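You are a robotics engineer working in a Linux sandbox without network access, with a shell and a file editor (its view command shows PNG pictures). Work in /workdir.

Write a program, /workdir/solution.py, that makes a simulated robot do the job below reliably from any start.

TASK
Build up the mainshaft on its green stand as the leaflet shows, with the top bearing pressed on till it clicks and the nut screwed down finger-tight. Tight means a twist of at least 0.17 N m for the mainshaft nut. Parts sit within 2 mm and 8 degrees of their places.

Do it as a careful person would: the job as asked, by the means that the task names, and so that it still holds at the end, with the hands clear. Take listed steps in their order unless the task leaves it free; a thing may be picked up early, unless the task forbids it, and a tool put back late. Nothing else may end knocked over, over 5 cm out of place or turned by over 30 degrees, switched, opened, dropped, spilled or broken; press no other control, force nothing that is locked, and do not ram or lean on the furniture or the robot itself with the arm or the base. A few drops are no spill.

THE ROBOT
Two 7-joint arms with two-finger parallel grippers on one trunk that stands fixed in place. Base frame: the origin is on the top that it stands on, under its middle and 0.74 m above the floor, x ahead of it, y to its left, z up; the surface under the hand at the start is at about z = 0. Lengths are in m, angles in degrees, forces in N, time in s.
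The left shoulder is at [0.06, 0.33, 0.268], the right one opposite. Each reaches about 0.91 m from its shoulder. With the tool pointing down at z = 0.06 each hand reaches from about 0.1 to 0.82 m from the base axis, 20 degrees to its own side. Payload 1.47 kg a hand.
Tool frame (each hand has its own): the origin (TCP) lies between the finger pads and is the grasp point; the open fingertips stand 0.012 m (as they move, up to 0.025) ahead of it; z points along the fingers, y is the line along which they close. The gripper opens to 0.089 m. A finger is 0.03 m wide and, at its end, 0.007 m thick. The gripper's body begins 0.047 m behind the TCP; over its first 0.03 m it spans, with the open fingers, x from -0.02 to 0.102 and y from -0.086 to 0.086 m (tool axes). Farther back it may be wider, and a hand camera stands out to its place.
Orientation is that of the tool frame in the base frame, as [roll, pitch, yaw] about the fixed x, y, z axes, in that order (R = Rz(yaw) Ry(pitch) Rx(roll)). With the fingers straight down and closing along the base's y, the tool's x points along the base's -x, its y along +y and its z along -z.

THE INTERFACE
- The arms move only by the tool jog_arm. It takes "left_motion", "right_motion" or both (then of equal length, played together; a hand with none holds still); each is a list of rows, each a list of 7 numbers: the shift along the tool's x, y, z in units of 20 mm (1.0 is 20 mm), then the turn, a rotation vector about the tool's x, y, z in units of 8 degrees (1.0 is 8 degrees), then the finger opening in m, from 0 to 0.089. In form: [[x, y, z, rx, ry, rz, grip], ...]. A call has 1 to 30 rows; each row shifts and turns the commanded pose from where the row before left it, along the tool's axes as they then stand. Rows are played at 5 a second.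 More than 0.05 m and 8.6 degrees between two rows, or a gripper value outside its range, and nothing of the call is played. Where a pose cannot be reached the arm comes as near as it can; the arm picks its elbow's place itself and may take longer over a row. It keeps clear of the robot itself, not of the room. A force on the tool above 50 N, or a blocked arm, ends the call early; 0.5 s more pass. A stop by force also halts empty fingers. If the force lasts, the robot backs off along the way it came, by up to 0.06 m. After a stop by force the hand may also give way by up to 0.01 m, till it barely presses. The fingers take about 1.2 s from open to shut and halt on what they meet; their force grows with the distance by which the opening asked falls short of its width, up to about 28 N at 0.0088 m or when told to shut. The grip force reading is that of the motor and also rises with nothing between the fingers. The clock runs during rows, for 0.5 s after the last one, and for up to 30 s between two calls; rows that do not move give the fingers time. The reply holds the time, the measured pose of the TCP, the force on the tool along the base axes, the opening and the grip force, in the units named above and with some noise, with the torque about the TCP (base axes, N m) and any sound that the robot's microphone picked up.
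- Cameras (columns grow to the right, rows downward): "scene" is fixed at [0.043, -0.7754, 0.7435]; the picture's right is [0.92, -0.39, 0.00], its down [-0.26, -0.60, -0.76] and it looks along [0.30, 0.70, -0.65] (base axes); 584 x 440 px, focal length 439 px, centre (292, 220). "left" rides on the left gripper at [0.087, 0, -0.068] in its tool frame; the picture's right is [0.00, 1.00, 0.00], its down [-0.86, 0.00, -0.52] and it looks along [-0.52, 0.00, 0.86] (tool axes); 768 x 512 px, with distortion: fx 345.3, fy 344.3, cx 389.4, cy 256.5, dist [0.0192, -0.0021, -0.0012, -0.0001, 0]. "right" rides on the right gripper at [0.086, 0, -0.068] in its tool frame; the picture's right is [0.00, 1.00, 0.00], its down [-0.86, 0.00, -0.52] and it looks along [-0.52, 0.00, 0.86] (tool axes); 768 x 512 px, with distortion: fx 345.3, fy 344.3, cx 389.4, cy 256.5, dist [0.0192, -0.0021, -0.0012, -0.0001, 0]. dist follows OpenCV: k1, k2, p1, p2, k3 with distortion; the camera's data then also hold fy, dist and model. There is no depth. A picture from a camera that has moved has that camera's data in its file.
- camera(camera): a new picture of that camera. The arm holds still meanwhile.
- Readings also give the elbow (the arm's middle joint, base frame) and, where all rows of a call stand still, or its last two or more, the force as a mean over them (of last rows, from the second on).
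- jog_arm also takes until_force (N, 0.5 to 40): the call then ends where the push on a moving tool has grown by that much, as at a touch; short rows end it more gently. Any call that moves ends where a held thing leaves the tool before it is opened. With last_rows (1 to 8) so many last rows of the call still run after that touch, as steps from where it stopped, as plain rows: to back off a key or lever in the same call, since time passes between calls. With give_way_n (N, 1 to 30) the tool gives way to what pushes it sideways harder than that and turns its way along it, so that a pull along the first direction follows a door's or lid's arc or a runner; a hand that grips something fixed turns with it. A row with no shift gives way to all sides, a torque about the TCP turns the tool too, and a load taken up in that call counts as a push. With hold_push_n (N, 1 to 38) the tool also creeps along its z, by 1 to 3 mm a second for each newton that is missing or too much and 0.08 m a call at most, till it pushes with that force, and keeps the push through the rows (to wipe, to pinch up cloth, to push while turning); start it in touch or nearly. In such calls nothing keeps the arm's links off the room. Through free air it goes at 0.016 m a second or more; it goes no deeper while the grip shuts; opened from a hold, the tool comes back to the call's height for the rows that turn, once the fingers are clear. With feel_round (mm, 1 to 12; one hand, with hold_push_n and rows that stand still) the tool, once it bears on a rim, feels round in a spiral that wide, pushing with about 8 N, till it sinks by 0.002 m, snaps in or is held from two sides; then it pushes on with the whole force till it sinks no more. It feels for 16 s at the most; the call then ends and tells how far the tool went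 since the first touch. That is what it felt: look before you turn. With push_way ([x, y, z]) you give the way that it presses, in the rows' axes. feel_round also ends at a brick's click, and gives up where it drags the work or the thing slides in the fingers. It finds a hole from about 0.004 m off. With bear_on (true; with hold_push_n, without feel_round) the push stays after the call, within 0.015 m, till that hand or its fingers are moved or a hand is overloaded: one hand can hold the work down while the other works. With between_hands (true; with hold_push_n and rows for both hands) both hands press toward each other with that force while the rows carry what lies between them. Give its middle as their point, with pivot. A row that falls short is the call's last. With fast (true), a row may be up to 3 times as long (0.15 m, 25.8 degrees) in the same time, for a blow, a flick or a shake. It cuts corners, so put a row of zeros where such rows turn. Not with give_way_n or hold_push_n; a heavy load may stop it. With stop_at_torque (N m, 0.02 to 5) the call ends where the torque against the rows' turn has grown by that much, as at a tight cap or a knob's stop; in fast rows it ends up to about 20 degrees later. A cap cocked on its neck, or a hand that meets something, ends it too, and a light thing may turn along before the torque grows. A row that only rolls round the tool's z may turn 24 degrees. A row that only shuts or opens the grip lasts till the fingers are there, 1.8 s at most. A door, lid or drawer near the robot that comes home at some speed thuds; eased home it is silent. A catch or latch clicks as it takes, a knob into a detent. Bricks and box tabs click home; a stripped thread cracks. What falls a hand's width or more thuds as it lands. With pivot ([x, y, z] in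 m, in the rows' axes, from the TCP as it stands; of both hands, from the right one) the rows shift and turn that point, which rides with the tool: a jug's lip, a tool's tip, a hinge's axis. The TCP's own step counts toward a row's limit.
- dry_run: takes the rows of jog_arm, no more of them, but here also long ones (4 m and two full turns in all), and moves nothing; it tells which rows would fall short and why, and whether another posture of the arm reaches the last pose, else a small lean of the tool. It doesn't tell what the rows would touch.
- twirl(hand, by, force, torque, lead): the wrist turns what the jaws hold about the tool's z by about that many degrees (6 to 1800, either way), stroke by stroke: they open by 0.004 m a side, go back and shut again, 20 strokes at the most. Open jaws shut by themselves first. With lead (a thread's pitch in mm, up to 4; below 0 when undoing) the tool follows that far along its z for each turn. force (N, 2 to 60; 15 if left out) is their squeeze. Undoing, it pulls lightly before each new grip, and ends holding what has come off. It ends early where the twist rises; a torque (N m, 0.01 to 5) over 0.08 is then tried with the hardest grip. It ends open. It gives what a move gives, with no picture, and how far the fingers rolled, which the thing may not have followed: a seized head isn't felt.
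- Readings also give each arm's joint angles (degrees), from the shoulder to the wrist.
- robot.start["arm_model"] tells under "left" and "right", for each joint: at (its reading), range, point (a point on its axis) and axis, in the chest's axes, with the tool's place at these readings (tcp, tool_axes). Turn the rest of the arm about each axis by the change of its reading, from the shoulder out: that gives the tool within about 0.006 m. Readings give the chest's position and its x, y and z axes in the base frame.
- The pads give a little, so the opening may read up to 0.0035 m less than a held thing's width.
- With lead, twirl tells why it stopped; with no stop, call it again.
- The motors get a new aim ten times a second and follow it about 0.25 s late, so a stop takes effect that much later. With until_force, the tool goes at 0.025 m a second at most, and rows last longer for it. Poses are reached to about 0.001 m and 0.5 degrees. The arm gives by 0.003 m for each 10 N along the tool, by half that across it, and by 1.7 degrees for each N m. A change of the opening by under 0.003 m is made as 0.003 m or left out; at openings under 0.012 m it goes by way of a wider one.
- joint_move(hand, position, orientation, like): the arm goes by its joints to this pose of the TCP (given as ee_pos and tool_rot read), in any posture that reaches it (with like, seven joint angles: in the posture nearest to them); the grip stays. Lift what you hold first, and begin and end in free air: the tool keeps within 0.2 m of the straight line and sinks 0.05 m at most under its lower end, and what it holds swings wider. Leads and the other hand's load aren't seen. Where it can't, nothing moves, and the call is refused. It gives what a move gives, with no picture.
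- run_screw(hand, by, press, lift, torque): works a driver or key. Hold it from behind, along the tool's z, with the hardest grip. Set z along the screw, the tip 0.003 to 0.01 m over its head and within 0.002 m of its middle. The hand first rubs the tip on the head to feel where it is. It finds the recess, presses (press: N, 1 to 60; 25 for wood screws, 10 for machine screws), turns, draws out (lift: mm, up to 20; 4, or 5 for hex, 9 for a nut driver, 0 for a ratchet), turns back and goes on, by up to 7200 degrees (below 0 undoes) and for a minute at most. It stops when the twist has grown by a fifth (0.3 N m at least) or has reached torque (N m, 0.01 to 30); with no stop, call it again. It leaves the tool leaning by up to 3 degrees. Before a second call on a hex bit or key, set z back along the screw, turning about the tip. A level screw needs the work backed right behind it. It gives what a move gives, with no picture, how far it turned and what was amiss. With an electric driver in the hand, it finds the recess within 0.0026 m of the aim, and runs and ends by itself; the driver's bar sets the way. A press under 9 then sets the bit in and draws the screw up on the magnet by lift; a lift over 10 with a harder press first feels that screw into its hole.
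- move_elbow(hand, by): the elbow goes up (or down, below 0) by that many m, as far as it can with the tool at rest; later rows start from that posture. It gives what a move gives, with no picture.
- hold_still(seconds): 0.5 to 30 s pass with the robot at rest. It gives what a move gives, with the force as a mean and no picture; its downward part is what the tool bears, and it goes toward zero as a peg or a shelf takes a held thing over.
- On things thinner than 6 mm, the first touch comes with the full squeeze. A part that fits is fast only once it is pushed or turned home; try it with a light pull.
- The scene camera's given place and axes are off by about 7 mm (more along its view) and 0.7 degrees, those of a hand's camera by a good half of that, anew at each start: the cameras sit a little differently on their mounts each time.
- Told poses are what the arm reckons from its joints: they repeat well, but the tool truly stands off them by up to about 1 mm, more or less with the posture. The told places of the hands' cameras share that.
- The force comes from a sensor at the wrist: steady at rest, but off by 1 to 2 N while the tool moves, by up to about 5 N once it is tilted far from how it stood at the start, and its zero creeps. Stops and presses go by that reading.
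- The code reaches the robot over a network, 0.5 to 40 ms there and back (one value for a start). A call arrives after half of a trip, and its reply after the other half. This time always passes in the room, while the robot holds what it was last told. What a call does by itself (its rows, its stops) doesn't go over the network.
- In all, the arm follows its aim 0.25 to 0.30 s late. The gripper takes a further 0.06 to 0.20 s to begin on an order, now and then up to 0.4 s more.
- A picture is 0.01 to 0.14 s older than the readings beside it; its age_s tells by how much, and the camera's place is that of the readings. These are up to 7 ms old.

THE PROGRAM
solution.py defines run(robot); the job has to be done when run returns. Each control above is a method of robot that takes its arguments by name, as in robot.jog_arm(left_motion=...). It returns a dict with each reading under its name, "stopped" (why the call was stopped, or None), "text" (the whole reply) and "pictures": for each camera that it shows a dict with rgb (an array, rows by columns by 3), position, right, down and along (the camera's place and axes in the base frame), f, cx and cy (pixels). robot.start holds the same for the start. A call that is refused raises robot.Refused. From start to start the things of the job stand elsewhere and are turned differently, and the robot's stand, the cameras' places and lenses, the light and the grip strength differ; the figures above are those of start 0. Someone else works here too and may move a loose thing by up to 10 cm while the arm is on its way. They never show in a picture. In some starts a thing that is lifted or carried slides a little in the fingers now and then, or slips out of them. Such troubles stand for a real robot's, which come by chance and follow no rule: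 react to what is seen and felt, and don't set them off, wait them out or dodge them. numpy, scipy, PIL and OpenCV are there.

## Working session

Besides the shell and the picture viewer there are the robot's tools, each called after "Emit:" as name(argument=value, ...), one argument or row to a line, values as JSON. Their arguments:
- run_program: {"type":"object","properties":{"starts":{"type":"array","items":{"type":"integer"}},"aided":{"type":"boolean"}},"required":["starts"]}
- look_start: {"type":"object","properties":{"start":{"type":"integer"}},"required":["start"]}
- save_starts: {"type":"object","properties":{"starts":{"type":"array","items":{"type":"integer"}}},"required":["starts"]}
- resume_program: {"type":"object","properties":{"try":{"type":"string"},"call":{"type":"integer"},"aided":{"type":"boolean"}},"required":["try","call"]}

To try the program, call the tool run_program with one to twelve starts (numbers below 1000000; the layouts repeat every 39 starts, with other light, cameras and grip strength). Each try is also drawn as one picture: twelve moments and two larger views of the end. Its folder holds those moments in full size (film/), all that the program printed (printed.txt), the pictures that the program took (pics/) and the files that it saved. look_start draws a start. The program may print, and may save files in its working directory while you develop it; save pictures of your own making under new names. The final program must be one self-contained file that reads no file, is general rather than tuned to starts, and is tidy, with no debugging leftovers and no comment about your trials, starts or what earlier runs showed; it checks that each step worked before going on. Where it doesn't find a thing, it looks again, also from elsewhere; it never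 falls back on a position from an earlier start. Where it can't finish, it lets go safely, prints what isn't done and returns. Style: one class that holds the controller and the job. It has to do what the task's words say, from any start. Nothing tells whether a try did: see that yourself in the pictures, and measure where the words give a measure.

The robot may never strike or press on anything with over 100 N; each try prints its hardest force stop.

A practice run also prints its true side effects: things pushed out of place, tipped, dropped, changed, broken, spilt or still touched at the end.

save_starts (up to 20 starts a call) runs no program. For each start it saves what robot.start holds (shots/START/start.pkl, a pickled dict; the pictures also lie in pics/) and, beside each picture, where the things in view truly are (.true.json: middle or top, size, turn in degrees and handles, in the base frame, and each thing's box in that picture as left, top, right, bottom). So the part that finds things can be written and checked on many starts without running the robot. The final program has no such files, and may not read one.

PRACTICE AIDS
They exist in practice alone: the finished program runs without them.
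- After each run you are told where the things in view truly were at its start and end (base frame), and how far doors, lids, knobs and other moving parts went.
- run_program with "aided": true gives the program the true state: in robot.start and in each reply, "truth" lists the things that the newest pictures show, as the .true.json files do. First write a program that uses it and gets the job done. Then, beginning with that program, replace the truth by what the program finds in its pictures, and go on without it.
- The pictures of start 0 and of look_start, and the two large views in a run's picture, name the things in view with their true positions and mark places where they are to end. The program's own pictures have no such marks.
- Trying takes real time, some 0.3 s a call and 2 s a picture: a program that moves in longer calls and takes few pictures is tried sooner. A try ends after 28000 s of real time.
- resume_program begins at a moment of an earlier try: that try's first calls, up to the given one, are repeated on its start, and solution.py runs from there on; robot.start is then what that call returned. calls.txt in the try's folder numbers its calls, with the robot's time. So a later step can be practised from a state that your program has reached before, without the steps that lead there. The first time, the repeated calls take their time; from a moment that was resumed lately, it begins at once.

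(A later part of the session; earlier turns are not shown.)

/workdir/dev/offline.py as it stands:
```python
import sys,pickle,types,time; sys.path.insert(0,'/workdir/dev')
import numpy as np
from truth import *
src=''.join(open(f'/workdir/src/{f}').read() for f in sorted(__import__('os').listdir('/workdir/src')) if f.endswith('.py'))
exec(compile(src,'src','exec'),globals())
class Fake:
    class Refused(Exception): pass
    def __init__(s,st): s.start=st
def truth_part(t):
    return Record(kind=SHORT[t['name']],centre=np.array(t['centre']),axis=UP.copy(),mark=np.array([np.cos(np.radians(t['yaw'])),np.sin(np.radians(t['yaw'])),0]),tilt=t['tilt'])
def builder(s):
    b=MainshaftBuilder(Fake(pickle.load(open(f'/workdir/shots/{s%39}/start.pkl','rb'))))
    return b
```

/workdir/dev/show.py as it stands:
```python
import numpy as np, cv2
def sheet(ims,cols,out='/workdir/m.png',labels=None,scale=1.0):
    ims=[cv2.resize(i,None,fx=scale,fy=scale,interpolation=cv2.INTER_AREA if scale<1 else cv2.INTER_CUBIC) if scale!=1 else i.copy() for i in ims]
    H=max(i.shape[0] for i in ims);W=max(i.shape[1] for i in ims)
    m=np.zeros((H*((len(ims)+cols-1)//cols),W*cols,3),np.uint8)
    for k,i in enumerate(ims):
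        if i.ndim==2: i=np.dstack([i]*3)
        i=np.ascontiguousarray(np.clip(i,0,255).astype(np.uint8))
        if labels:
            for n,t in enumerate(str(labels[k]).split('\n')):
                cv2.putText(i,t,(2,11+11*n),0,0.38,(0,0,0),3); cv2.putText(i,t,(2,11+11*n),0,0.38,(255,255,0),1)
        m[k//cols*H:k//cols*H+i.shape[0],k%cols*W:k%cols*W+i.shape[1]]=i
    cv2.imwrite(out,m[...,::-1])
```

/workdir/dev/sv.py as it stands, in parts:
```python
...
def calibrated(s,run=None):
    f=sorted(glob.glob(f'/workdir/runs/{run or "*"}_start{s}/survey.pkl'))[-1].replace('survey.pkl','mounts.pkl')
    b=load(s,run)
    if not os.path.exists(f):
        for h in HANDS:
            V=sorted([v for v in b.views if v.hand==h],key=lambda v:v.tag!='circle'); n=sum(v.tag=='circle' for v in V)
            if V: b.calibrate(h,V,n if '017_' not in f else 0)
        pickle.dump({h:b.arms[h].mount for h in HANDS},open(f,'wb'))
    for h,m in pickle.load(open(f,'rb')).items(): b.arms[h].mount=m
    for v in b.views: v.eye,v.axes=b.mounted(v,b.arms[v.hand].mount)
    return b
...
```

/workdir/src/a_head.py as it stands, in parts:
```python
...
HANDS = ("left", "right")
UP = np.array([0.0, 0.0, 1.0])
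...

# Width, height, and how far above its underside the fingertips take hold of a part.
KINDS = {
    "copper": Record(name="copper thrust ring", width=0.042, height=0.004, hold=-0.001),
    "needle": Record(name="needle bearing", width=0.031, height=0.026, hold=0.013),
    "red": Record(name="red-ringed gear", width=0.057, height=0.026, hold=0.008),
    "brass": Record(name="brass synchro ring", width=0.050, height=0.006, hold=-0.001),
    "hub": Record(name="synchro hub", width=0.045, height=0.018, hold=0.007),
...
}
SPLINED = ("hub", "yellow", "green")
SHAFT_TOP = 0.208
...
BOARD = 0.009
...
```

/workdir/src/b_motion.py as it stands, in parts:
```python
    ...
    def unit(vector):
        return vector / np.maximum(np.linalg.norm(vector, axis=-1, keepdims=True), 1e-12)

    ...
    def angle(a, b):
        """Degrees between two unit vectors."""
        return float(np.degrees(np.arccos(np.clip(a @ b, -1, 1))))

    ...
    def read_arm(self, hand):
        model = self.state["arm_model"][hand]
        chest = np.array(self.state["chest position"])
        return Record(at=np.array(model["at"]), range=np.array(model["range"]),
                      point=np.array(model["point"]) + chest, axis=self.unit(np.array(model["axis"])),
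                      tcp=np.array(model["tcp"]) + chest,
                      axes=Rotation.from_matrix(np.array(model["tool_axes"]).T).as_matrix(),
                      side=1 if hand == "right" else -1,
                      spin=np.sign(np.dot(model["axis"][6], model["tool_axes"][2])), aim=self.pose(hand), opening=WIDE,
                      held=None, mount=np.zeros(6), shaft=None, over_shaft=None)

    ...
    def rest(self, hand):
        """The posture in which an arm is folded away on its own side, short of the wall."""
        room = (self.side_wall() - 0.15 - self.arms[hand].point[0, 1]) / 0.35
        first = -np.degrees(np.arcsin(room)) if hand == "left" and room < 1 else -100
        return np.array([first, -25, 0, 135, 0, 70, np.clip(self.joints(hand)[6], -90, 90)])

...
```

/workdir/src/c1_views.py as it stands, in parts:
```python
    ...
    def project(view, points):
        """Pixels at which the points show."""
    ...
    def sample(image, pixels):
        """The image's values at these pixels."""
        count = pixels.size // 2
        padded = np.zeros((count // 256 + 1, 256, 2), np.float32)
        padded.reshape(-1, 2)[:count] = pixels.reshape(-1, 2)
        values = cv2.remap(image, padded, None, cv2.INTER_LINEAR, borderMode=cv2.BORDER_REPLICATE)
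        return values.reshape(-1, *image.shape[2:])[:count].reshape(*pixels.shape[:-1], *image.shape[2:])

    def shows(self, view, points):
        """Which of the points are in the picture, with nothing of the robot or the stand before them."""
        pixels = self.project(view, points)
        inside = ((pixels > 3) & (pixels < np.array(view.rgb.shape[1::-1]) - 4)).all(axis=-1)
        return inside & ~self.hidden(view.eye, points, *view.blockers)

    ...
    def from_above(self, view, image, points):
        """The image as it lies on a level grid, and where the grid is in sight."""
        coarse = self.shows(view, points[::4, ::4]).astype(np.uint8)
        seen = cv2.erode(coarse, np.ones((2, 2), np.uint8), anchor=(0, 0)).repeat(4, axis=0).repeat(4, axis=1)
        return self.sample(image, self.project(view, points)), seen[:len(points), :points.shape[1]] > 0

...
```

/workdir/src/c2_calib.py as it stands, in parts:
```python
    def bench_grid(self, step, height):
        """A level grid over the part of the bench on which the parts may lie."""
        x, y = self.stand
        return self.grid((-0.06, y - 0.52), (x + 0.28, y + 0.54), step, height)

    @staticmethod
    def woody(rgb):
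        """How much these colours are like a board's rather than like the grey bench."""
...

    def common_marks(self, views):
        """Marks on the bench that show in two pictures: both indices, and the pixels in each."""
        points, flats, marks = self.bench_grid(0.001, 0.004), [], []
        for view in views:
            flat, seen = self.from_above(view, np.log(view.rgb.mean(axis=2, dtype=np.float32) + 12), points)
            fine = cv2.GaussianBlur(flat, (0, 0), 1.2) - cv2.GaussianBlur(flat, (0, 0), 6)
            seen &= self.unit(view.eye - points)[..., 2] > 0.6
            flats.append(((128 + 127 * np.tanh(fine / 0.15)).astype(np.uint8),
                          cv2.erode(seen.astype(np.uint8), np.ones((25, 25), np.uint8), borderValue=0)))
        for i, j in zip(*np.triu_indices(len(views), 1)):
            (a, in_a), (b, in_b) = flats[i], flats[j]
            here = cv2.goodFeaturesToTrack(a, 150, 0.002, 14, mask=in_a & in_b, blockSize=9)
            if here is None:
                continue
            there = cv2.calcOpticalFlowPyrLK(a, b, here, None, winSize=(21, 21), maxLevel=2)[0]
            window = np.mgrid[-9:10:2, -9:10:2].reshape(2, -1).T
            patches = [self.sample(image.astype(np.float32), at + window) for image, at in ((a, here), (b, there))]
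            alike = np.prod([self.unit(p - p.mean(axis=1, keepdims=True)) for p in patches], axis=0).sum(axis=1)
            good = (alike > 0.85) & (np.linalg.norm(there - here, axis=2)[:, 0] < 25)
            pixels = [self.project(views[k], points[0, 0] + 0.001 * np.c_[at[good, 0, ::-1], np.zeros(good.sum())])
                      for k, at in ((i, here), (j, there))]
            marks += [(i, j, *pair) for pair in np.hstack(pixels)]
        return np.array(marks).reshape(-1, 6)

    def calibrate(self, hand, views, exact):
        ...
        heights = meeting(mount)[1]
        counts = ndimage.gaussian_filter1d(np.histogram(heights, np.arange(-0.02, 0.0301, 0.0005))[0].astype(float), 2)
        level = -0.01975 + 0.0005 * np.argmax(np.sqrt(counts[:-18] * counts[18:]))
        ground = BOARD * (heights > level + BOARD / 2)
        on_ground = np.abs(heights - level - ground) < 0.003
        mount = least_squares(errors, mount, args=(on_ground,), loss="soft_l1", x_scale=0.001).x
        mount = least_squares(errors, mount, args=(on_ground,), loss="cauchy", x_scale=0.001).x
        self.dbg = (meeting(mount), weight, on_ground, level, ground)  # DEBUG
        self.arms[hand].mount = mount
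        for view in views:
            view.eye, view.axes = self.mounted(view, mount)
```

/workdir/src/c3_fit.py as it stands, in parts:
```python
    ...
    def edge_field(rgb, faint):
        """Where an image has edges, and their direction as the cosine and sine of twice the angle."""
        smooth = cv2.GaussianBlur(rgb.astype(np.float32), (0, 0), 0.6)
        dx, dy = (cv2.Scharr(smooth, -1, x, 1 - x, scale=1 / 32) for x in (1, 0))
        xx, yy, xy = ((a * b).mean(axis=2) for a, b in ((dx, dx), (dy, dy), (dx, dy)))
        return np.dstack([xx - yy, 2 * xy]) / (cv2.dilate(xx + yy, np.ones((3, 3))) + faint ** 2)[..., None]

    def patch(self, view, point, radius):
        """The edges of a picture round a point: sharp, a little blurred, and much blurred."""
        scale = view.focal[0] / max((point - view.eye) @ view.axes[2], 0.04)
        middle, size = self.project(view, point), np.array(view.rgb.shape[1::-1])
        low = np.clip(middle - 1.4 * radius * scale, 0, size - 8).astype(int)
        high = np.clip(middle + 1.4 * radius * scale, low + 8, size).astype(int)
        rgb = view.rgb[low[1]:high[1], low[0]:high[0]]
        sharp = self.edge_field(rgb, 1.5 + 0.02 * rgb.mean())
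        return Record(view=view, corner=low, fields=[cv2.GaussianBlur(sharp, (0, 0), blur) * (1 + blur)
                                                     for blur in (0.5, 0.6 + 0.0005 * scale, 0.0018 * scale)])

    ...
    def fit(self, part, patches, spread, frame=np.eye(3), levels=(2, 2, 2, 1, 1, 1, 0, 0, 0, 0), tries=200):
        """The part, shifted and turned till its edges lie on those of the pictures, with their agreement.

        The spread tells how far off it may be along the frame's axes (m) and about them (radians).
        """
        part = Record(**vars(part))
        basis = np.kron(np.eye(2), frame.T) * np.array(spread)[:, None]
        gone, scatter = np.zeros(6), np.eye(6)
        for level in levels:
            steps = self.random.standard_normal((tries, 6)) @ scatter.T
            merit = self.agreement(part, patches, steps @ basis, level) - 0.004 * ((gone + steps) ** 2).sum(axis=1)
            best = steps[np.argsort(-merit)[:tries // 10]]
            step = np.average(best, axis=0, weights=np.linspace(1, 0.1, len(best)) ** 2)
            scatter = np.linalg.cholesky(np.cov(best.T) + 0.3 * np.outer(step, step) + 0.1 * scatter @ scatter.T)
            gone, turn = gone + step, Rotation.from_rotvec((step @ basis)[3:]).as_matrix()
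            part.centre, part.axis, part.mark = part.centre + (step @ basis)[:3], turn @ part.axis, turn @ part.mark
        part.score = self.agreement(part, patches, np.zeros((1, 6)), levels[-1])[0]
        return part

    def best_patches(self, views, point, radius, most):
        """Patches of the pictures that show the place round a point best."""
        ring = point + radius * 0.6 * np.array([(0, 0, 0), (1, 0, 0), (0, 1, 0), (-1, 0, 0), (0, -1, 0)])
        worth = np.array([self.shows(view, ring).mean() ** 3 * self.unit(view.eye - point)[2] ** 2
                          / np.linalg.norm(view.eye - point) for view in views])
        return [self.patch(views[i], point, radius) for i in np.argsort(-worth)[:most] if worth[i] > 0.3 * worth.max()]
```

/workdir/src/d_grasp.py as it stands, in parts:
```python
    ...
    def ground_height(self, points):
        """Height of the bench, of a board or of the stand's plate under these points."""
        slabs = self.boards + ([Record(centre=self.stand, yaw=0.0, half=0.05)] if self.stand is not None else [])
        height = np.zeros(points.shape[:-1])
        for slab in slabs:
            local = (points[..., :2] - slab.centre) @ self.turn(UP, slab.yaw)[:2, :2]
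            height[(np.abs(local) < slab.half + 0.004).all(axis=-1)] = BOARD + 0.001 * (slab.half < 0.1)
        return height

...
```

```bash
cd /workdir; python3 - <<'E'
p='src/a_head.py'; s=open(p).read()
s=s.replace('''SPLINED = (''','''# A circle on each kind's top (radius and height in mm), and its colour there beside the grey bench's:
# the logarithms of red and of blue over green, and the least and the most of the brightness.
FACES = {
    "copper": (17, 4, 0.48, -0.48, -1.3, 1), "needle": (14.2, 26, -0.02, 0.05, -3, -0.5),
    "red": (22, 20, 0.73, -0.05, -1.3, 1), "brass": (22, 6, 0.23, -0.73, -1.3, 1),
    "hub": (17.5, 18, -0.04, 0.08, -3, -0.3), "shift": (25, 24, 0, 0, -0.8, 1),
    "blue": (20.2, 25, -0.44, 0.52, -1.3, 1), "yellow": (17.5, 17, 0.16, -1.1, -1.3, 1),
    "spacer": (14.7, 12, 0, 0, -0.7, 1), "green": (15.5, 15, -0.7, -0.5, -1.3, 1),
    "bearing": (16.5, 14, 0, 0.02, -3, -0.3), "washer": (12, 3, -0.03, 0.07, -3, -0.5),
    "nut": (10, 13, 0, 0, -0.7, 1),
}
SPLINED = (''')
open(p,'w').write(s)
p='src/b_motion.py'; s=open(p).read()
s=s.replace("held=None, mount=np.zeros(6),","held=None, mount=np.zeros(6), grey=None,")
open(p,'w').write(s)
p='src/c2_calib.py'; s=open(p).read()
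i=s.index('    @staticmethod\n    def woody'); j=s.index('    def common_marks')
s=s[:i]+'''    def bench_grey(self, views):
        """The colour that the grey bench has in these pictures."""
        points = self.bench_grid(0.01, 0).reshape(-1, 3)
        colours = np.vstack([self.sample(view.rgb, self.project(view, points))[self.shows(view, points)]
                             for view in views]) + 8.0
        warmth = colours[:, 0] / colours[:, 2]
        return np.median(colours[warmth < np.percentile(warmth, 45)], axis=0)

    def tint(self, view, colours):
        """Colours beside the bench's: the logarithms of red and of blue over green, and of the brightness."""
        return np.log((colours + 8.0) / self.arms[view.hand].grey) @ np.array([[1, 0, 1 / 3], [-1, -1, 1 / 3], [0, 1, 1 / 3]])

'''+s[j:]
s=s.replace("        self.arms[hand].mount = mount\n","        self.arms[hand].mount, self.arms[hand].grey = mount, self.bench_grey(views)\n")
open(p,'w').write(s)
p='dev/sv.py'; s=open(p).read()
s=s.replace("    for v in b.views: v.eye,","    for h in HANDS:\n        V=[v for v in b.views if v.hand==h]\n        if V: b.arms[h].grey=b.bench_grey(V)\n    for v in b.views: v.eye,")
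open(p,'w').write(s)
E
cat > src/c4_find.py <<'E'

    # ------------------------------------------------------------- finding things

    def mosaic(self, views, points, measure):
        """What the measure gives for the pictures as they lie on a grid, averaged; and how well each cell is seen."""
        total, weights = 0.0, 0.0
        for view in views:
            flat, seen = self.from_above(view, view.rgb, points)
            weight = seen * np.maximum(self.unit(view.eye - points)[..., 2] - 0.55, 0) ** 2
            if weight.any():
                total, weights = total + weight * measure(view, flat, seen), weights + weight
        return total / (weights + np.full(points.shape[:2], 0.01)), weights

    def find_boards(self):
        def wood(view, flat, _):
            return np.linalg.norm(self.tint(view, cv2.blur(flat, (2, 2)))[..., :2] - (0.13, -0.2), axis=2) < 0.13

        points = self.bench_grid(0.002, BOARD)
        mask = cv2.morphologyEx((self.mosaic(self.views, points, wood)[0] > 0.5).astype(np.uint8),
                                cv2.MORPH_OPEN, np.ones((7, 7)))
        self.dbg = mask  # DEBUG
        self.boards = []
        for outline in cv2.findContours(mask, cv2.RETR_EXTERNAL, cv2.CHAIN_APPROX_SIMPLE)[0]:
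            (column, row), sides, angle = cv2.minAreaRect(outline)
            if min(sides) > 80:
                self.boards.append(Record(centre=points[0, 0, :2] + 0.002 * np.array([row, column]), yaw=-angle,
                                          half=0.001 * (np.array(sides[::-1]) + 1)))

    def round_places(self, views, points, most):
        """The places on the grid round which the pictures show the most circular edges."""
        x, y = np.meshgrid(*[np.arange(-16.0, 17)] * 2)
        square = np.maximum(x * x + y * y, 1)
        rings = [np.exp(-(np.sqrt(square) - radius) ** 2) for radius in np.arange(4, 16, 1.25)]

        def roundness(view, flat, seen):
            field = self.edge_field(flat, 2 + 0.04 * self.arms[view.hand].grey.mean()) * seen[..., None]
            along, across = cv2.split(field.astype(np.float32))
            answers = [cv2.filter2D(along, -1, ring * (x * x - y * y) / square / ring.sum())
                       + cv2.filter2D(across, -1, ring * 2 * x * y / square / ring.sum()) for ring in rings]
            return cv2.dilate(np.linalg.norm(np.maximum(answers, 0), axis=0), np.ones((3, 3)))

        votes = cv2.GaussianBlur(self.mosaic(views, points, roundness)[0], (0, 0), 1.5)
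        peaks = (votes == cv2.dilate(votes, np.ones((11, 11)))) & (votes > 0.15)
        self.dbg = votes, np.sort(votes[peaks])[::-1]  # DEBUG
        return points[peaks][np.argsort(-votes[peaks])[:most]]

    def miscolour(self, part, patches):
        """How far the colour of the part's top is from that of its kind; a glint may have paled it."""
        radius, height, red, blue, darkest, brightest = FACES[part.kind]
        around = np.radians(np.arange(0, 360, 15))[:, None]
        ring = (part.centre + (height / 1000 - KINDS[part.kind].height / 2) * part.axis
                + radius / 1000 * (np.cos(around) * part.mark + np.sin(around) * np.cross(part.axis, part.mark)))
        tints = np.array([np.median(self.tint(p.view, self.sample(p.view.rgb, self.project(p.view, ring))), axis=0)
                          for p in patches])
        paled = np.linspace(0, 1.15, 24)
        allowed = paled >= np.interp(tints[:, 2:], (-0.1, 0.5), (0.65, 0))
        off = np.linalg.norm(tints[:, None, :2] - paled[:, None] * (red, blue), axis=2) + 9 * ~allowed
        glint = 0.7 if len(patches) < 3 else 0
        return (max(np.median(off.min(axis=1)) - 0.08, 0) + 0.5 * max(darkest - np.median(tints[:, 2]), 0)
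                + 0.5 * max(tints[:, 2].min() - brightest - glint, 0))

    def judged(self, part, patches):
        """The part with its score set against what a true one gets, and lessened where colour or height are amiss."""
        kind = KINDS[part.kind]
        lowest = part.centre[2] - (kind.height * abs(part.axis[2]) + kind.width * np.hypot(*part.axis[:2])) / 2
        afloat = max(lowest - self.ground_height(part.centre[None])[0] - 0.004 - 0.008 * (kind.height < 0.008), -0.005 - lowest, 0)
        part.raw = part.score, self.miscolour(part, patches) if abs(part.axis[2]) > 0.5 else 0, afloat  # DEBUG
        part.score = part.score / kind.usual - 40 * afloat - (self.miscolour(part, patches) if abs(part.axis[2]) > 0.5 else 0)
        return part

    def guesses(self, views, place, kinds):
        """For each of these kinds that might stand at the place, the best fit."""
        patches = self.best_patches(views, place, 0.042, 5)
        ground, found = self.ground_height(place[None])[0], []
        for name in kinds if patches else ():
            kind = KINDS[name]
            middle = np.r_[place[:2], ground + kind.height / 2 + 0.007 * (kind.height < 0.008)]
            part = Record(kind=name, centre=middle, axis=UP, mark=np.array([1.0, 0, 0]))
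            part = self.fit(part, patches[:3], (0.004, 0.004, 0.002, 0.05, 0.05, 0.3), levels=(2, 2, 1, 1), tries=150)
            found.append(self.judged(part, patches))
        found = sorted(found, key=lambda part: -part.score)[:4]
        return [max((self.judged(self.fit(part, patches, (shift, shift, shift, lean, lean, 0.3)), patches)
                     for shift, lean in ((0.001, 0.03), (0.003, 0.2), (0.004, 0.3))), key=lambda part: part.score)
                for part in found if part.score > 0.3]
E
python3 - <<'E'
p='/workdir/src/a_head.py'; s=open(p).read()
import re
U=dict(copper=.76,needle=.68,red=.72,brass=.72,hub=.5,shift=.66,blue=.88,yellow=.78,spacer=.72,green=.69,bearing=.9,washer=.84,nut=.74)
for k,u in U.items():
    s=re.sub(r'("%s": Record\(name=.*hold=[-0-9.]+)\)'%k,r'\1, usual=%g)'%u,s)
s=s.replace("# Width, height, and how far above its underside the fingertips take hold of a part.","# Width, height, how far above its underside the fingertips take hold of a part, and how much of its\n# outline a picture usually shows.")
open(p,'w').write(s)
p='/workdir/src/d_grasp.py'; s=open(p).read()
s=s.replace("0.001 * (slab.half < 0.1)","0.001 * (slab.centre is self.stand)")
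open(p,'w').write(s)
E
cat > t.py <<'E'
import sys; sys.path.insert(0,'dev')
from sv import *
from show import sheet
np.set_printoptions(suppress=True,precision=2,linewidth=220)
ims=[]
for s in (1,4,9,17,28,29):
    b=calibrated(s); t0=time.time()
    b.find_boards(); m=b.dbg
    print(s,[(x.centre*1000,round(x.yaw,1),x.half*1000) for x in b.boards],[(t['centre'],t['yaw']) for t in b.truth if 'gear board' in t['name']],time.time()-t0)
    G=b.bench_grid(0.002,0.022); t0=time.time()
    C=b.round_places(b.views,G,60); votes,vv=b.dbg
    T=[t for t in b.truth if t['name'] in SHORT]
    print('  ',len(C),time.time()-t0,[(SHORT[t['name']],int(np.argmin(np.linalg.norm((C-t['centre'])[:,:2],axis=1))),int(1000*np.min(np.linalg.norm((C-t['centre'])[:,:2],axis=1)))) for t in T],vv[:40:3])
    ims.append(np.dstack([votes*400,votes*400,votes*400+m*80])[::-1,::-1])
sheet(ims,3)
E
python3 t.py
```

```text
1 [(array([325., 206.]), -90.0, array([127., 126.])), (array([ 310., -202.]), -90.0, array([127., 127.]))] [([0.311, -0.202, 0.009], -91.0), ([0.325, 0.205, 0.009], -90.0)] 0.6367089748382568
   60 4.068113088607788 [('copper', 7, 1), ('needle', 12, 1), ('red', 3, 0), ('brass', 4, 2), ('hub', 13, 3), ('shift', 10, 1), ('brass', 2, 1), ('needle', 14, 4), ('blue', 6, 6), ('yellow', 1, 2), ('spacer', 9, 0), ('green', 8, 3), ('washer', 5, 1), ('bearing', 0, 2), ('nut', 11, 5)] [1.02 0.91 0.78 0.68 0.58 0.42 0.37 0.35 0.34 0.33 0.32 0.32 0.31 0.3 ]
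4 [(array([338.66, 103.85]), -1.7, array([126.45, 127.66])), (array([ 326., -304.]), 0.0, array([125., 127.]))] [([0.325, -0.305, 0.009], -90.0), ([0.338, 0.103, 0.009], -92.0)] 0.612800121307373
   60 3.965341329574585 [('copper', 2, 2), ('red', 3, 2), ('brass', 7, 2), ('hub', 11, 2), ('shift', 9, 2), ('brass', 1, 3), ('needle', 10, 1), ('blue', 5, 2), ('yellow', 0, 1), ('spacer', 12, 0), ('green', 6, 0), ('washer', 8, 0), ('bearing', 4, 2), ('nut', 14, 1), ('needle', 13, 1)] [1.08 0.95 0.9  0.82 0.67 0.43 0.41 0.4  0.39 0.38 0.34 0.33 0.33 0.32]
9 [(array([ 277., -143.]), -90.0, array([126., 126.])), (array([ 277., -554.]), -90.0, array([127., 126.]))] [([0.275, -0.145, 0.009], -90.0), ([0.275, -0.555, 0.009], -90.0)] 0.36585569381713867
   60 2.6245474815368652 [('copper', 2, 2), ('needle', 11, 4), ('red', 5, 5), ('brass', 6, 4), ('hub', 9, 4), ('shift', 10, 1), ('brass', 3, 1), ('needle', 14, 2), ('blue', 4, 3), ('yellow', 1, 1), ('spacer', 12, 1), ('green', 8, 3), ('washer', 7, 1), ('bearing', 0, 2), ('nut', 13, 3)] [1.11 1.   0.9  0.81 0.65 0.44 0.38 0.35 0.34 0.32 0.32 0.3  0.3  0.28]
17 [(array([334., 198.]), 0.0, array([125., 127.])), (array([ 327., -204.]), -90.0, array([127., 126.]))] [([0.325, -0.205, 0.009], -90.0), ([0.332, 0.198, 0.009], -90.0)] 0.5862209796905518
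   60 3.985612630844116 [('copper', 8, 2), ('needle', 13, 4), ('red', 5, 1), ('brass', 3, 3), ('hub', 11, 5), ('shift', 7, 2), ('brass', 1, 1), ('needle', 16, 3), ('blue', 4, 4), ('yellow', 2, 0), ('spacer', 10, 0), ('green', 9, 1), ('washer', 6, 1), ('bearing', 0, 1), ('nut', 12, 4)] [1.01 0.96 0.88 0.81 0.56 0.44 0.37 0.34 0.33 0.32 0.32 0.31 0.3  0.29]
28 [(array([ 283.33, -441.43]), -87.7, array([126.74, 125.66])), (array([273., -52.]), -90.0, array([127., 126.]))] [([0.272, -0.053, 0.009], -90.0), ([0.284, -0.442, 0.009], -88.0)] 0.38794946670532227
   60 2.8429739475250244 [('copper', 3, 1), ('needle', 10, 2), ('red', 5, 0), ('brass', 4, 2), ('shift', 11, 1), ('brass', 1, 0), ('needle', 14, 3), ('blue', 2, 1), ('yellow', 6, 4), ('spacer', 12, 2), ('green', 8, 1), ('washer', 7, 0), ('bearing', 0, 3), ('nut', 13, 2), ('hub', 9, 6)] [1.08 0.95 0.88 0.75 0.68 0.45 0.4  0.35 0.34 0.33 0.32 0.31 0.3  0.3 ]
29 [(array([327., 307.]), -0.0, array([126., 127.])), (array([ 232.18, -147.44]), -0.8, array([126.47, 127.05]))] [([0.23, -0.149, 0.009], -91.0), ([0.325, 0.305, 0.009], -90.0)] 0.624854326248169
   60 4.121210098266602 [('copper', 2, 1), ('needle', 10, 2), ('red', 7, 3), ('brass', 5, 2), ('hub', 11, 3), ('shift', 9, 1), ('brass', 4, 2), ('needle', 13, 1), ('blue', 0, 2), ('yellow', 3, 2), ('green', 8, 1), ('washer', 6, 1), ('bearing', 1, 4), ('nut', 12, 4), ('spacer', 14, 2)] [1.08 1.01 0.84 0.75 0.62 0.48 0.41 0.37 0.36 0.36 0.35 0.35 0.34 0.33]
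```

View /workdir/m.png

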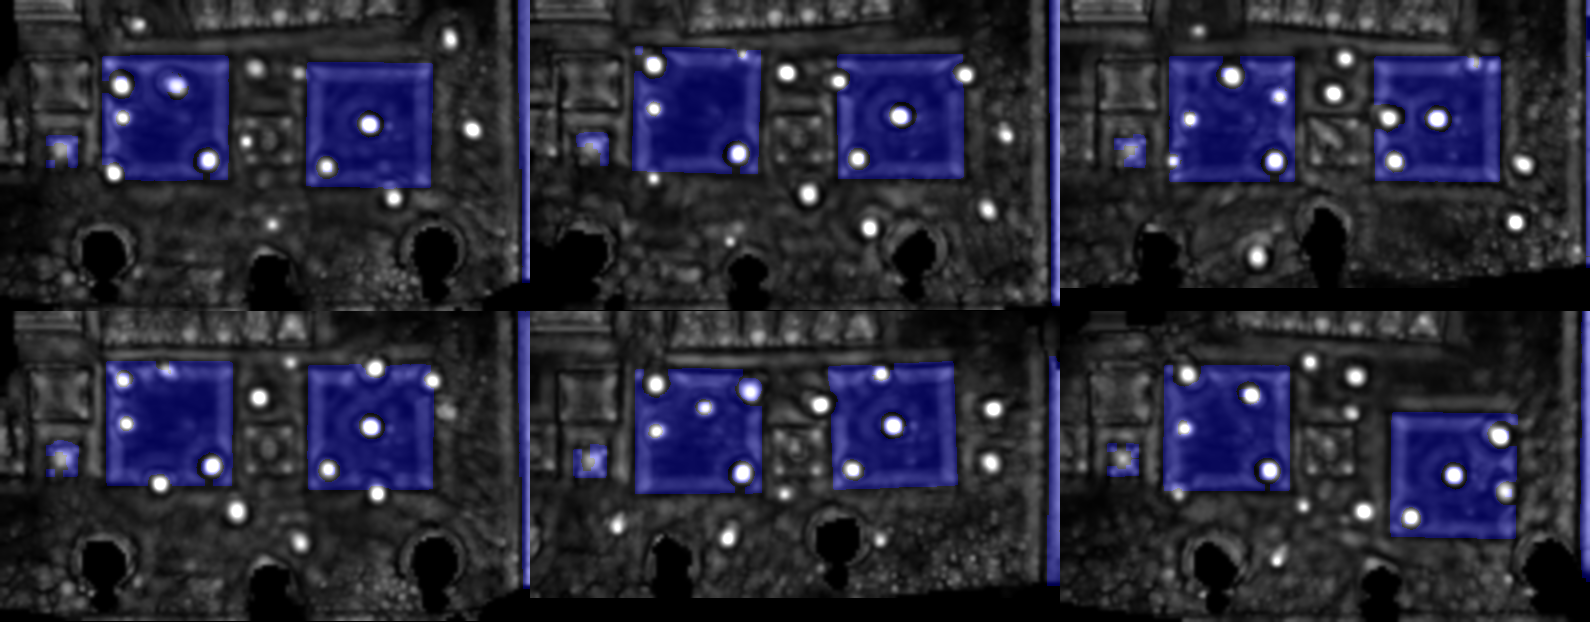

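```bash
cd /workdir; cat > t.py <<'E'
import sys; sys.path.insert(0,'dev')
from sv import *
np.set_printoptions(suppress=True,precision=1,linewidth=220)
for s in map(int,sys.argv[1:]):
    b=calibrated(s); b.find_boards()
    C=b.round_places(b.views,b.bench_grid(0.002,0.022),26); t0=time.time()
    T=[t for t in b.truth if t['name'] in SHORT]
    print(s); rest=[]
    for c in C:
        G=sorted(b.guesses(b.views,c,KINDS),key=lambda p:-p.score)
        t=min(T,key=lambda t:np.linalg.norm((c-t['centre'])[:2])); d=np.linalg.norm((c-t['centre'])[:2])
        if d<0.012: print('  ',SHORT[t['name']],t['tilt'],'OK ' if G and G[0].kind==SHORT[t['name']] else 'BAD',(G[0].centre-t['centre'])*1000 if G else '',round(b.angle(G[0].axis,UP)) if G else '',' '.join('%s %.2f(%.2f %.2f %.0f)'%(g.kind,g.score,g.raw[0],g.raw[1],g.raw[2]*1000) for g in G[:3]))
        elif G: rest.append('%s %.2f'%(G[0].kind,G[0].score))
    print('   rest',rest,time.time()-t0)
E
python3 t.py 1 4 9 > o0.txt & python3 t.py 17 28 29 > o1.txt; wait; cat o0.txt o1.txt
```

```text
1
   bearing 0 BAD [-0.2 -0.9 -0.6] 5 hub 1.43(0.72 0.00 0) bearing 0.97(0.88 0.00 0) spacer 0.74(0.54 0.00 0)
   yellow 0 OK  [-1.9  0.5 -0.9] 3 yellow 0.96(0.75 0.00 0) needle 0.89(0.63 0.03 0) spacer 0.60(0.46 0.04 0)
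   brass 0 OK  [-0.8 -1.3 -0.1] 1 brass 0.92(0.66 0.00 0) hub 0.74(0.48 0.22 0) shift 0.49(0.45 0.19 0)
   red 0 OK  [-1.7  0.  -1.4] 1 red 1.06(0.76 0.00 0) hub 0.93(0.48 0.04 0) shift 0.64(0.42 0.00 0)
   brass 0 OK  [-1.5 -0.  -0.3] 1 brass 0.91(0.65 0.00 0) hub 0.51(0.43 0.34 0) spacer 0.43(0.41 0.14 0)
   washer 0 OK  [-1.5  0.3 -0.2] 2 washer 1.05(0.88 0.00 0) hub 0.62(0.38 0.14 0) needle 0.53(0.44 0.13 0)
   blue 17 OK  [-0.6 -1.3  0.2] 16 blue 0.97(0.85 0.00 0) needle 0.66(0.45 0.00 0) hub 0.63(0.42 0.21 0)
   copper 0 OK  [-0.5 -0.9 -1. ] 3 copper 0.93(0.71 0.00 0) hub 0.60(0.63 0.66 0) brass 0.55(0.55 0.21 0)
   green 0 OK  [-0.6 -0.7 -0.2] 1 green 1.00(0.69 0.00 0) hub 0.57(0.41 0.22 1) bearing 0.36(0.35 0.03 0)
   spacer 0 OK  [-0.8 -0.3  1. ] 4 spacer 0.98(0.71 0.00 0) needle 0.90(0.61 0.00 0) hub 0.62(0.34 0.05 0)
   shift 0 OK  [-1.4  0.5 -3.1] 1 shift 0.88(0.58 0.00 0) hub 0.50(0.35 0.21 0) spacer 0.32(0.32 0.12 0)
   nut 0 OK  [-0.9 -0.5 -1.1] 1 nut 0.97(0.72 0.00 0) hub 0.50(0.28 0.00 1) spacer 0.46(0.33 0.00 0)
   needle 0 OK  [-2.1  0.1 -0.7] 1 needle 0.93(0.63 0.00 0) hub 0.44(0.22 0.00 0)
   hub 0 OK  [-1.4 -0.5  0.9] 5 hub 0.68(0.34 0.00 0) shift 0.36(0.24 0.00 0) bearing 0.21(0.19 0.00 0)
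   needle 21 OK  [-1.6  0.4 -0.2] 21 needle 0.66(0.45 0.00 0) hub 0.41(0.21 0.01 0) washer 0.29(0.24 0.00 0)
   rest ['shift 0.31', 'spacer 0.33', 'nut 0.37', 'spacer 0.40', 'shift 0.36', 'hub 0.38'] 8.068804502487183
4
   yellow 0 OK  [ 0.4  0.  -0.5] 4 yellow 1.14(0.89 0.00 0) shift 0.69(0.49 0.00 1) washer 0.57(0.48 0.00 0)
   brass 0 OK  [-0.2 -0.2  0.5] 1 brass 1.08(0.78 0.00 0) hub 0.76(0.51 0.26 0) shift 0.57(0.49 0.18 0)
   copper 0 OK  [-0.  -0.8 -0.9] 5 copper 1.01(0.76 0.00 0) hub 0.61(0.65 0.69 0) brass 0.54(0.55 0.23 0)
   red 0 BAD [-2.1 -0.1  0.3] 9 hub 1.15(0.59 0.04 0) red 1.13(0.81 0.00 0) needle 0.81(0.64 0.14 0)
   bearing 23 BAD [ 1.9  0.1 -4.2] 26 hub 1.23(0.66 0.00 2) bearing 0.90(0.81 0.00 0) spacer 0.76(0.55 0.00 0)
   blue 0 OK  [ 0.  -0.7  0.1] 0 blue 0.90(0.79 0.00 0) needle 0.88(0.60 0.00 0) hub 0.84(0.43 0.02 0)
   green 0 OK  [-0.3  0.1 -0.7] 2 green 1.06(0.73 0.00 0) hub 0.55(0.51 0.48 0) shift 0.39(0.27 0.00 1)
   brass 0 OK  [-0.4 -0.4  0.2] 0 brass 1.06(0.76 0.00 0) hub 0.76(0.50 0.24 0) needle 0.56(0.50 0.17 0)
   washer 0 OK  [-0.2  0.2 -1.3] 1 washer 1.05(0.89 0.00 0) needle 0.74(0.52 0.03 0) hub 0.54(0.38 0.21 0)
   shift 0 OK  [ 0.9 -1.  -2.7] 3 shift 1.18(0.78 0.00 0) hub 1.00(0.50 0.00 0) needle 0.36(0.25 0.00 0)
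   needle 0 OK  [ 0.5  0.1 -0.9] 1 needle 1.04(0.71 0.00 0) hub 0.63(0.32 0.00 0) spacer 0.48(0.36 0.02 0)
   hub 0 OK  [ 0.1 -0.5  0. ] 1 hub 1.20(0.60 0.00 0) shift 0.48(0.42 0.00 4) needle 0.47(0.32 0.00 0)
   spacer 19 OK  [-0.5  0.2  0.1] 18 spacer 1.24(0.89 0.00 0) green 0.93(0.79 0.19 1) hub 0.78(0.39 0.00 0)
   needle 0 OK  [-1.7 -0.6 -1.7] 1 needle 1.02(0.69 0.00 0) hub 0.29(0.15 0.00 0)
   nut 0 OK  [-0.5 -0.4 -1.3] 2 nut 0.99(0.73 0.00 0) washer 0.43(0.46 0.11 0) spacer 0.39(0.35 0.09 0)
   rest ['spacer 0.58', 'spacer 0.50', 'shift 0.25', 'shift 0.30', 'nut 0.37'] 8.66437578201294
9
   bearing 0 BAD [ 0.6 -0.2  8.3] 2 hub 2.07(1.06 0.00 1) brass 1.13(0.86 0.06 0) bearing 1.10(0.99 0.00 0)
   yellow 0 OK  [ 1.8 -0.2 -0.2] 4 yellow 1.00(0.78 0.00 0) hub 0.80(0.43 0.06 0) needle 0.68(0.71 0.16 5)
   copper 0 OK  [ 0.2 -0.3 -0.4] 3 copper 1.01(0.77 0.00 0) hub 0.66(0.63 0.61 0) nut 0.52(0.48 0.13 0)
   brass 0 OK  [ 0.8 -0.2  1.2] 1 brass 0.94(0.68 0.00 0) hub 0.65(0.46 0.27 0) copper 0.49(0.50 0.16 0)
   blue 0 OK  [ 0.7 -0.3  0.6] 1 blue 1.00(0.88 0.00 0) hub 0.93(0.50 0.07 0) shift 0.87(0.57 0.00 0)
   red 0 BAD [ 2.6  0.7 -2.6] 10 hub 0.94(0.50 0.05 0) red 0.93(0.67 0.00 0) needle 0.62(0.51 0.14 0)
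   brass 0 OK  [0.6 0.8 1.1] 1 brass 0.97(0.70 0.00 0) hub 0.69(0.47 0.24 0) shift 0.53(0.46 0.17 0)
   washer 0 OK  [0.2 0.7 1.9] 1 washer 0.90(0.76 0.00 0) needle 0.63(0.48 0.07 0) hub 0.49(0.34 0.19 0)
   green 0 OK  [ 1.3  0.5 -0.2] 1 green 1.00(0.69 0.00 0) hub 0.42(0.40 0.38 0) shift 0.37(0.24 0.00 0)
   hub 0 BAD [1.9 2.2 5.1] 17 shift 0.65(0.46 0.00 1) hub 0.62(0.31 0.00 0) spacer 0.42(0.30 0.00 0)
   shift 0 OK  [-0.5  1.3 -1. ] 5 shift 0.85(0.56 0.00 0) hub 0.84(0.42 0.00 0) brass 0.64(0.50 0.05 0)
   needle 0 OK  [ 1.   0.8 -0.9] 1 needle 0.99(0.68 0.00 0) hub 0.40(0.30 0.19 0) spacer 0.22(0.36 0.27 1)
   spacer 0 OK  [-0.4 -0.8 -1. ] 1 spacer 0.96(0.69 0.00 0) needle 0.86(0.58 0.00 0) hub 0.71(0.41 0.11 0)
   nut 0 OK  [-0.   0.6  1.3] 3 nut 0.82(0.60 0.00 0) hub 0.47(0.23 0.00 0) spacer 0.39(0.28 0.00 0)
   needle 0 OK  [ 0.7 -0.3  0.8] 1 needle 0.88(0.60 0.00 0) hub 0.35(0.25 0.16 0)
   rest ['hub 0.47', 'shift 0.31', 'spacer 0.35', 'hub 0.22', 'hub 0.27', 'nut 0.24', 'hub 0.51'] 8.675748109817505
17
   bearing 19 BAD [ 1.7  0.7 -3.6] 19 hub 1.52(0.77 0.00 0) bearing 1.07(0.96 0.00 0) needle 0.77(0.56 0.06 0)
   brass 0 OK  [ 0.2 -1.  -0.1] 2 brass 0.98(0.70 0.00 0) hub 0.76(0.50 0.24 0) shift 0.50(0.45 0.19 0)
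   yellow 0 OK  [-0.4  0.3 -1.4] 4 yellow 0.94(0.73 0.00 0) needle 0.77(0.61 0.12 0) spacer 0.42(0.42 0.17 0)
   brass 0 OK  [-0.3 -0.   0.4] 0 brass 0.97(0.70 0.00 0) hub 0.66(0.45 0.24 0) shift 0.51(0.49 0.22 0)
   blue 0 OK  [ 0.5 -1.3  0.1] 1 blue 1.08(0.95 0.00 0) shift 0.95(0.63 0.00 0) needle 0.92(0.63 0.00 0)
   red 0 BAD [ 1.3 -0.9 -2.1] 10 hub 1.09(0.55 0.01 0) red 0.94(0.67 0.00 0) needle 0.86(0.59 0.00 0)
   washer 0 OK  [-0.8 -0.1 -1.4] 5 washer 1.08(0.90 0.00 0) needle 0.65(0.53 0.13 0) spacer 0.57(0.49 0.12 0)
   shift 0 OK  [-0.5 -0.4 -2.8] 1 shift 1.02(0.67 0.00 0) hub 0.73(0.36 0.00 0) spacer 0.59(0.42 0.00 0)
   copper 0 OK  [ 0.2 -0.9 -0.9] 3 copper 0.97(0.74 0.00 0) hub 0.69(0.68 0.67 0) brass 0.58(0.57 0.21 0)
   green 0 OK  [ 0.5 -1.3 -0.4] 1 green 1.07(0.74 0.00 0) hub 0.72(0.45 0.17 0) brass 0.44(0.49 0.24 0)
   spacer 0 BAD [-1.3 -1.1 -4.1] 5 hub 1.13(0.63 0.13 0) spacer 1.12(0.81 0.00 0) needle 0.73(0.56 0.10 0)
   hub 0 OK  [ 0.3 -1.1  0.3] 2 hub 0.88(0.44 0.00 0) shift 0.45(0.30 0.00 0) needle 0.37(0.25 0.00 0)
   nut 0 OK  [ 0.4 -1.  -1.7] 2 nut 0.85(0.63 0.00 0) spacer 0.53(0.38 0.00 0) hub 0.41(0.21 0.00 0)
   needle 0 OK  [-0.1  0.5 -0.9] 1 needle 0.93(0.63 0.00 0) hub 0.32(0.24 0.16 0)
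   needle 90 OK  [-3.7 -2.6  0.5] 3 needle 0.46(0.31 0.00 0) hub 0.44(0.22 0.00 0) spacer 0.36(0.26 0.00 0)
   rest ['hub 0.32', 'hub 0.55', 'hub 0.41', 'needle 0.46', 'hub 1.24', 'hub 0.44', 'red 0.32', 'shift 0.23'] 9.475477695465088
28
   bearing 0 BAD [-0.2  0.4 -2.7] 7 hub 1.27(0.68 0.00 2) bearing 0.92(0.83 0.00 0) needle 0.76(0.51 0.00 0)
   brass 0 OK  [-2.  -1.4  1.4] 0 brass 0.89(0.64 0.00 0) hub 0.61(0.44 0.28 0) spacer 0.42(0.40 0.14 0)
   blue 15 OK  [-1.9 -1.9  0.3] 14 blue 0.92(0.81 0.00 0) needle 0.85(0.58 0.00 0) shift 0.72(0.47 0.00 0)
   copper 0 OK  [-0.4 -1.3  0.4] 3 copper 0.99(0.75 0.00 0) hub 0.66(0.62 0.57 0) nut 0.52(0.47 0.12 0)
   brass 0 OK  [ 3.7 -3.1 -3. ] 10 brass 0.75(0.54 0.00 0) hub 0.60(0.46 0.31 0) shift 0.57(0.49 0.18 0)
   red 0 BAD [-1.2 -0.3 -2.1] 5 hub 0.93(0.49 0.04 0) red 0.87(0.63 0.00 0) shift 0.64(0.42 0.00 0)
   yellow 0 BAD [-0.   0.7 -0.2] 6 green 0.86(0.59 0.00 0) yellow 0.83(0.64 0.00 0) spacer 0.68(0.49 0.00 0)
   washer 0 OK  [-1.5  0.8 -3.9] 1 washer 0.81(0.68 0.00 0) needle 0.46(0.44 0.07 3) spacer 0.43(0.44 0.19 0)
   green 0 OK  [-2.3 -1.1  0.9] 1 green 0.88(0.61 0.00 0) hub 0.38(0.38 0.39 0) brass 0.34(0.43 0.25 0)
   hub 0 OK  [ 7.5  7.3 -6.3] 7 hub 0.63(0.39 0.00 4) spacer 0.54(0.39 0.00 0) needle 0.50(0.39 0.00 2)
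   needle 0 OK  [-1.4  1.5 -0.9] 2 needle 0.81(0.55 0.00 0) hub 0.46(0.23 0.00 0) washer 0.29(0.25 0.00 0)
   shift 0 OK  [ 0.5 -1.6 -4.5] 5 shift 0.90(0.60 0.00 0) hub 0.62(0.41 0.20 0) spacer 0.34(0.34 0.12 0)
   spacer 0 BAD [ 1.  -0.7 -7.9] 9 hub 0.85(0.50 0.14 0) spacer 0.77(0.55 0.00 0) copper 0.46(0.53 0.24 0)
   nut 0 OK  [-0.5 -1.5 -1.6] 1 nut 1.00(0.74 0.00 0) spacer 0.54(0.39 0.00 0) hub 0.51(0.26 0.01 0)
   needle 0 OK  [-2.  -1.2 -1.4] 1 needle 1.10(0.75 0.00 0) hub 0.42(0.25 0.08 0) washer 0.30(0.25 0.00 0)
   rest ['spacer 0.37', 'shift 0.32', 'nut 0.30', 'shift 0.24', 'needle 0.37', 'spacer 0.31', 'nut 0.26'] 9.747220039367676
29
   blue 0 BAD [ 0.7 -0.4  0.2] 0 shift 1.09(0.72 0.00 0) blue 1.06(0.94 0.00 0) hub 1.02(0.60 0.18 0)
   bearing 0 BAD [0.6 0.2 0.1] 5 hub 1.56(0.78 0.00 0) bearing 1.03(0.93 0.00 0) shift 0.84(0.68 0.00 5)
   copper 0 OK  [-0.4 -0.   0.6] 2 copper 1.09(0.83 0.00 0) hub 0.80(0.72 0.64 0) brass 0.72(0.69 0.23 0)
   yellow 0 OK  [0.3 0.3 0.5] 3 yellow 0.99(0.77 0.00 0) brass 0.66(0.47 0.00 0) needle 0.63(0.57 0.21 0)
   brass 0 OK  [ 0.6 -0.1  1.1] 1 brass 1.05(0.76 0.00 0) hub 0.74(0.48 0.23 0) needle 0.56(0.52 0.20 0)
   brass 0 OK  [ 0.2 -0.   1.4] 4 brass 0.94(0.67 0.00 0) hub 0.63(0.43 0.23 0) shift 0.52(0.49 0.23 0)
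   washer 0 OK  [ 0.   0.5 -1.3] 1 washer 0.91(0.76 0.00 0) spacer 0.56(0.47 0.10 0) brass 0.44(0.43 0.15 0)
   red 0 OK  [-0.   0.6 -0.9] 1 red 1.05(0.76 0.00 0) hub 1.00(0.52 0.05 0) needle 0.72(0.51 0.03 0)
   green 0 OK  [0.5 0.5 1. ] 1 green 0.91(0.63 0.00 0) hub 0.54(0.48 0.42 0) bearing 0.37(0.39 0.07 0)
   shift 0 OK  [ 0.3  0.5 -2.4] 1 shift 1.10(0.73 0.00 0) hub 1.08(0.54 0.00 0) spacer 0.44(0.35 0.05 0)
   needle 0 OK  [-0.2 -0.1 -0. ] 1 needle 1.15(0.78 0.00 0) hub 0.57(0.34 0.00 3) spacer 0.44(0.51 0.00 7)
   hub 0 OK  [ 0.1 -0.1  0.7] 1 hub 0.93(0.46 0.00 0) shift 0.51(0.40 0.10 0) needle 0.23(0.26 0.16 0)
   nut 0 OK  [-0.5  0.2 -0.9] 1 nut 1.13(0.83 0.00 0) spacer 0.65(0.47 0.00 0) hub 0.44(0.27 0.10 0)
   needle 0 OK  [ 1.6  0.6 -0.5] 9 needle 0.87(0.59 0.00 0) hub 0.57(0.29 0.01 0) shift 0.38(0.25 0.00 0)
   spacer 30 BAD [ 3.3  1.7 -1.5] 28 needle 0.88(0.63 0.00 1) hub 0.85(0.43 0.00 0) spacer 0.79(0.57 0.00 0)
   rest ['nut 0.38', 'hub 0.56', 'spacer 0.50', 'needle 0.47', 'nut 0.32', 'nut 0.31', 'hub 0.32'] 9.337893009185791
```

```bash
cd /workdir; python3 - <<'E'
p='src/c3_fit.py'; s=open(p).read()
i=s.index('    @staticmethod\n    def edge_field'); j=s.index('    def patch(')
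s=s[:i]+'''    @staticmethod
    def edge_field(rgb, faint, blur=0.6):
        """Where an image has edges, and their direction as the cosine and sine of twice the angle."""
        smooth = cv2.GaussianBlur(rgb.astype(np.float32), (0, 0), blur)
        dx, dy = (cv2.Scharr(smooth, -1, x, 1 - x, scale=1 / 32) for x in (1, 0))
        xx, yy, xy = ((a * b).mean(axis=2) for a, b in ((dx, dx), (dy, dy), (dx, dy)))
        strongest = cv2.dilate(xx + yy, np.ones((2 * round(blur) + 1,) * 2))
        return np.dstack([xx - yy, 2 * xy]) / (strongest + faint ** 2)[..., None]

'''+s[j:]
i=s.index('        sharp = self.edge_field'); j=s.index('    @staticmethod\n    def outline')
s=s[:i]+'''        faint, blur = 1.5 + 0.02 * rgb.mean(), 0.4 + 0.0007 * scale
        sharp, smooth = self.edge_field(rgb, faint), self.edge_field(rgb, faint / blur ** 0.5, blur)
        return Record(view=view, corner=low, fields=(1.5 * cv2.GaussianBlur(sharp, (0, 0), 0.5), 1.15 * smooth,
                                                     2 * cv2.GaussianBlur(smooth, (0, 0), 0.0016 * scale)))

'''+s[j:]
s=s.replace('''        for level in levels:
''','''        levels = np.maximum(levels, part.kind == "hub")
        for level in levels:
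''')
open(p,'w').write(s)
p='src/c4_find.py'; s=open(p).read()
s=s.replace("part.score / kind.usual - ","part.score - ")
s=s.replace("part.score > 0.3]","part.score > 0.22]")
open(p,'w').write(s)
import re
p='src/a_head.py'; s=open(p).read()
s=re.sub(r', usual=[0-9.]+','',s)
s=s.replace("# Width, height, how far above its underside the fingertips take hold of a part, and how much of its\n# outline a picture usually shows.","# Width, height, and how far above its underside the fingertips take hold of a part.")
open(p,'w').write(s)
E
cat > dev/ident.py <<'E'
import sys; sys.path.insert(0,'/workdir/dev')
from sv import *
np.set_printoptions(suppress=True,precision=1,linewidth=220)
for s in map(int,sys.argv[1:]):
    b=calibrated(s); b.find_boards()
    C=b.round_places(b.views,b.bench_grid(0.002,0.022),26); t0=time.time()
    T=[t for t in b.truth if t['name'] in SHORT]
    print(s,end=' '); rest=[]; ok=[]
    for c in C:
        G=sorted(b.guesses(b.views,c,KINDS),key=lambda p:-p.score)
        t=min(T,key=lambda t:np.linalg.norm((c-t['centre'])[:2])); d=np.linalg.norm((c-t['centre'])[:2])
        if d<0.012:
            good=G and G[0].kind==SHORT[t['name']] and np.linalg.norm(G[0].centre-t['centre'])<0.0045 and abs(b.angle(G[0].axis,UP)-t['tilt'])<8 and G[0].score>0.5 and (len(G)<2 or G[1].score<G[0].score-0.1)
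            if good: ok.append('%s %.2f'%(G[0].kind,G[0].score))
            else: print('  ',SHORT[t['name']],t['tilt'],(G[0].centre-t['centre'])*1000 if G else '',round(b.angle(G[0].axis,UP)) if G else '',' '.join('%s %.2f(%.2f %.2f %.0f)'%(g.kind,g.score,g.raw[0],g.raw[1],g.raw[2]*1000) for g in G[:3]))
        elif G and G[0].score>0.33: rest.append('%s %.2f'%(G[0].kind,G[0].score))
    print('   ok',len(ok),sorted(ok,key=lambda x:x[-4:])[:5],'rest',rest,round(time.time()-t0))
E
python3 dev/ident.py 1 4 9 > o0.txt & python3 dev/ident.py 17 28 29 > o1.txt; wait; cat o0.txt o1.txt
```

```text
1    hub 0 [-1.1 -0.4  0.5] 2 hub 0.38(0.38 0.00 0) shift 0.24(0.24 0.00 0)
   needle 21 [-1.6  0.3 -0.2] 21 needle 0.45(0.45 0.00 0)
   ok 13 ['shift 0.58', 'needle 0.63', 'brass 0.65', 'brass 0.66', 'green 0.69'] rest [] 7
4    ok 15 ['hub 0.55', 'needle 0.70', 'needle 0.70', 'green 0.73', 'nut 0.73'] rest ['spacer 0.41'] 8
9    bearing 0 [-0.5  0.   4.4] 6 bearing 1.00(1.00 0.00 0) hub 0.92(0.98 0.00 2) brass 0.79(0.86 0.06 0)
   ok 14 ['hub 0.55', 'nut 0.60', 'needle 0.60', 'shift 0.64', 'red 0.66'] rest [] 7
17    red 0 [-0.3 -1.6 -2. ] 5 red 0.67(0.67 0.00 0) needle 0.59(0.59 0.00 0) bearing 0.44(0.44 0.00 0)
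   hub 0 [ 0.3 -1.1  0.1] 2 hub 0.43(0.43 0.00 0) shift 0.28(0.28 0.00 0) needle 0.26(0.26 0.00 0)
   needle 90 [-3.5 -2.6  0.4] 3 needle 0.31(0.31 0.00 0)
   ok 12 ['nut 0.63', 'needle 0.63', 'shift 0.68', 'brass 0.70', 'brass 0.70'] rest ['washer 0.48'] 9
28    shift 0 [ 0.6 -1.6 -4.5] 5 shift 0.60(0.60 0.00 0)
   spacer 0 [-0.5 -0.4 -2.9] 11 spacer 0.55(0.55 0.00 0) bearing 0.42(0.43 0.01 0) hub 0.33(0.47 0.14 0)
   ok 13 ['hub 0.53', 'needle 0.55', 'green 0.61', 'red 0.63', 'brass 0.64'] rest [] 8
29    hub 0 [-0.  -0.2  0.7] 2 hub 0.47(0.47 0.00 0) shift 0.31(0.41 0.10 0)
   spacer 30 [-4.  -1.8 -3.4] 12 spacer 0.57(0.57 0.00 0) washer 0.50(0.50 0.00 0) nut 0.45(0.45 0.01 0)
   ok 13 ['needle 0.59', 'green 0.63', 'brass 0.67', 'shift 0.73', 'brass 0.76'] rest [] 8
```

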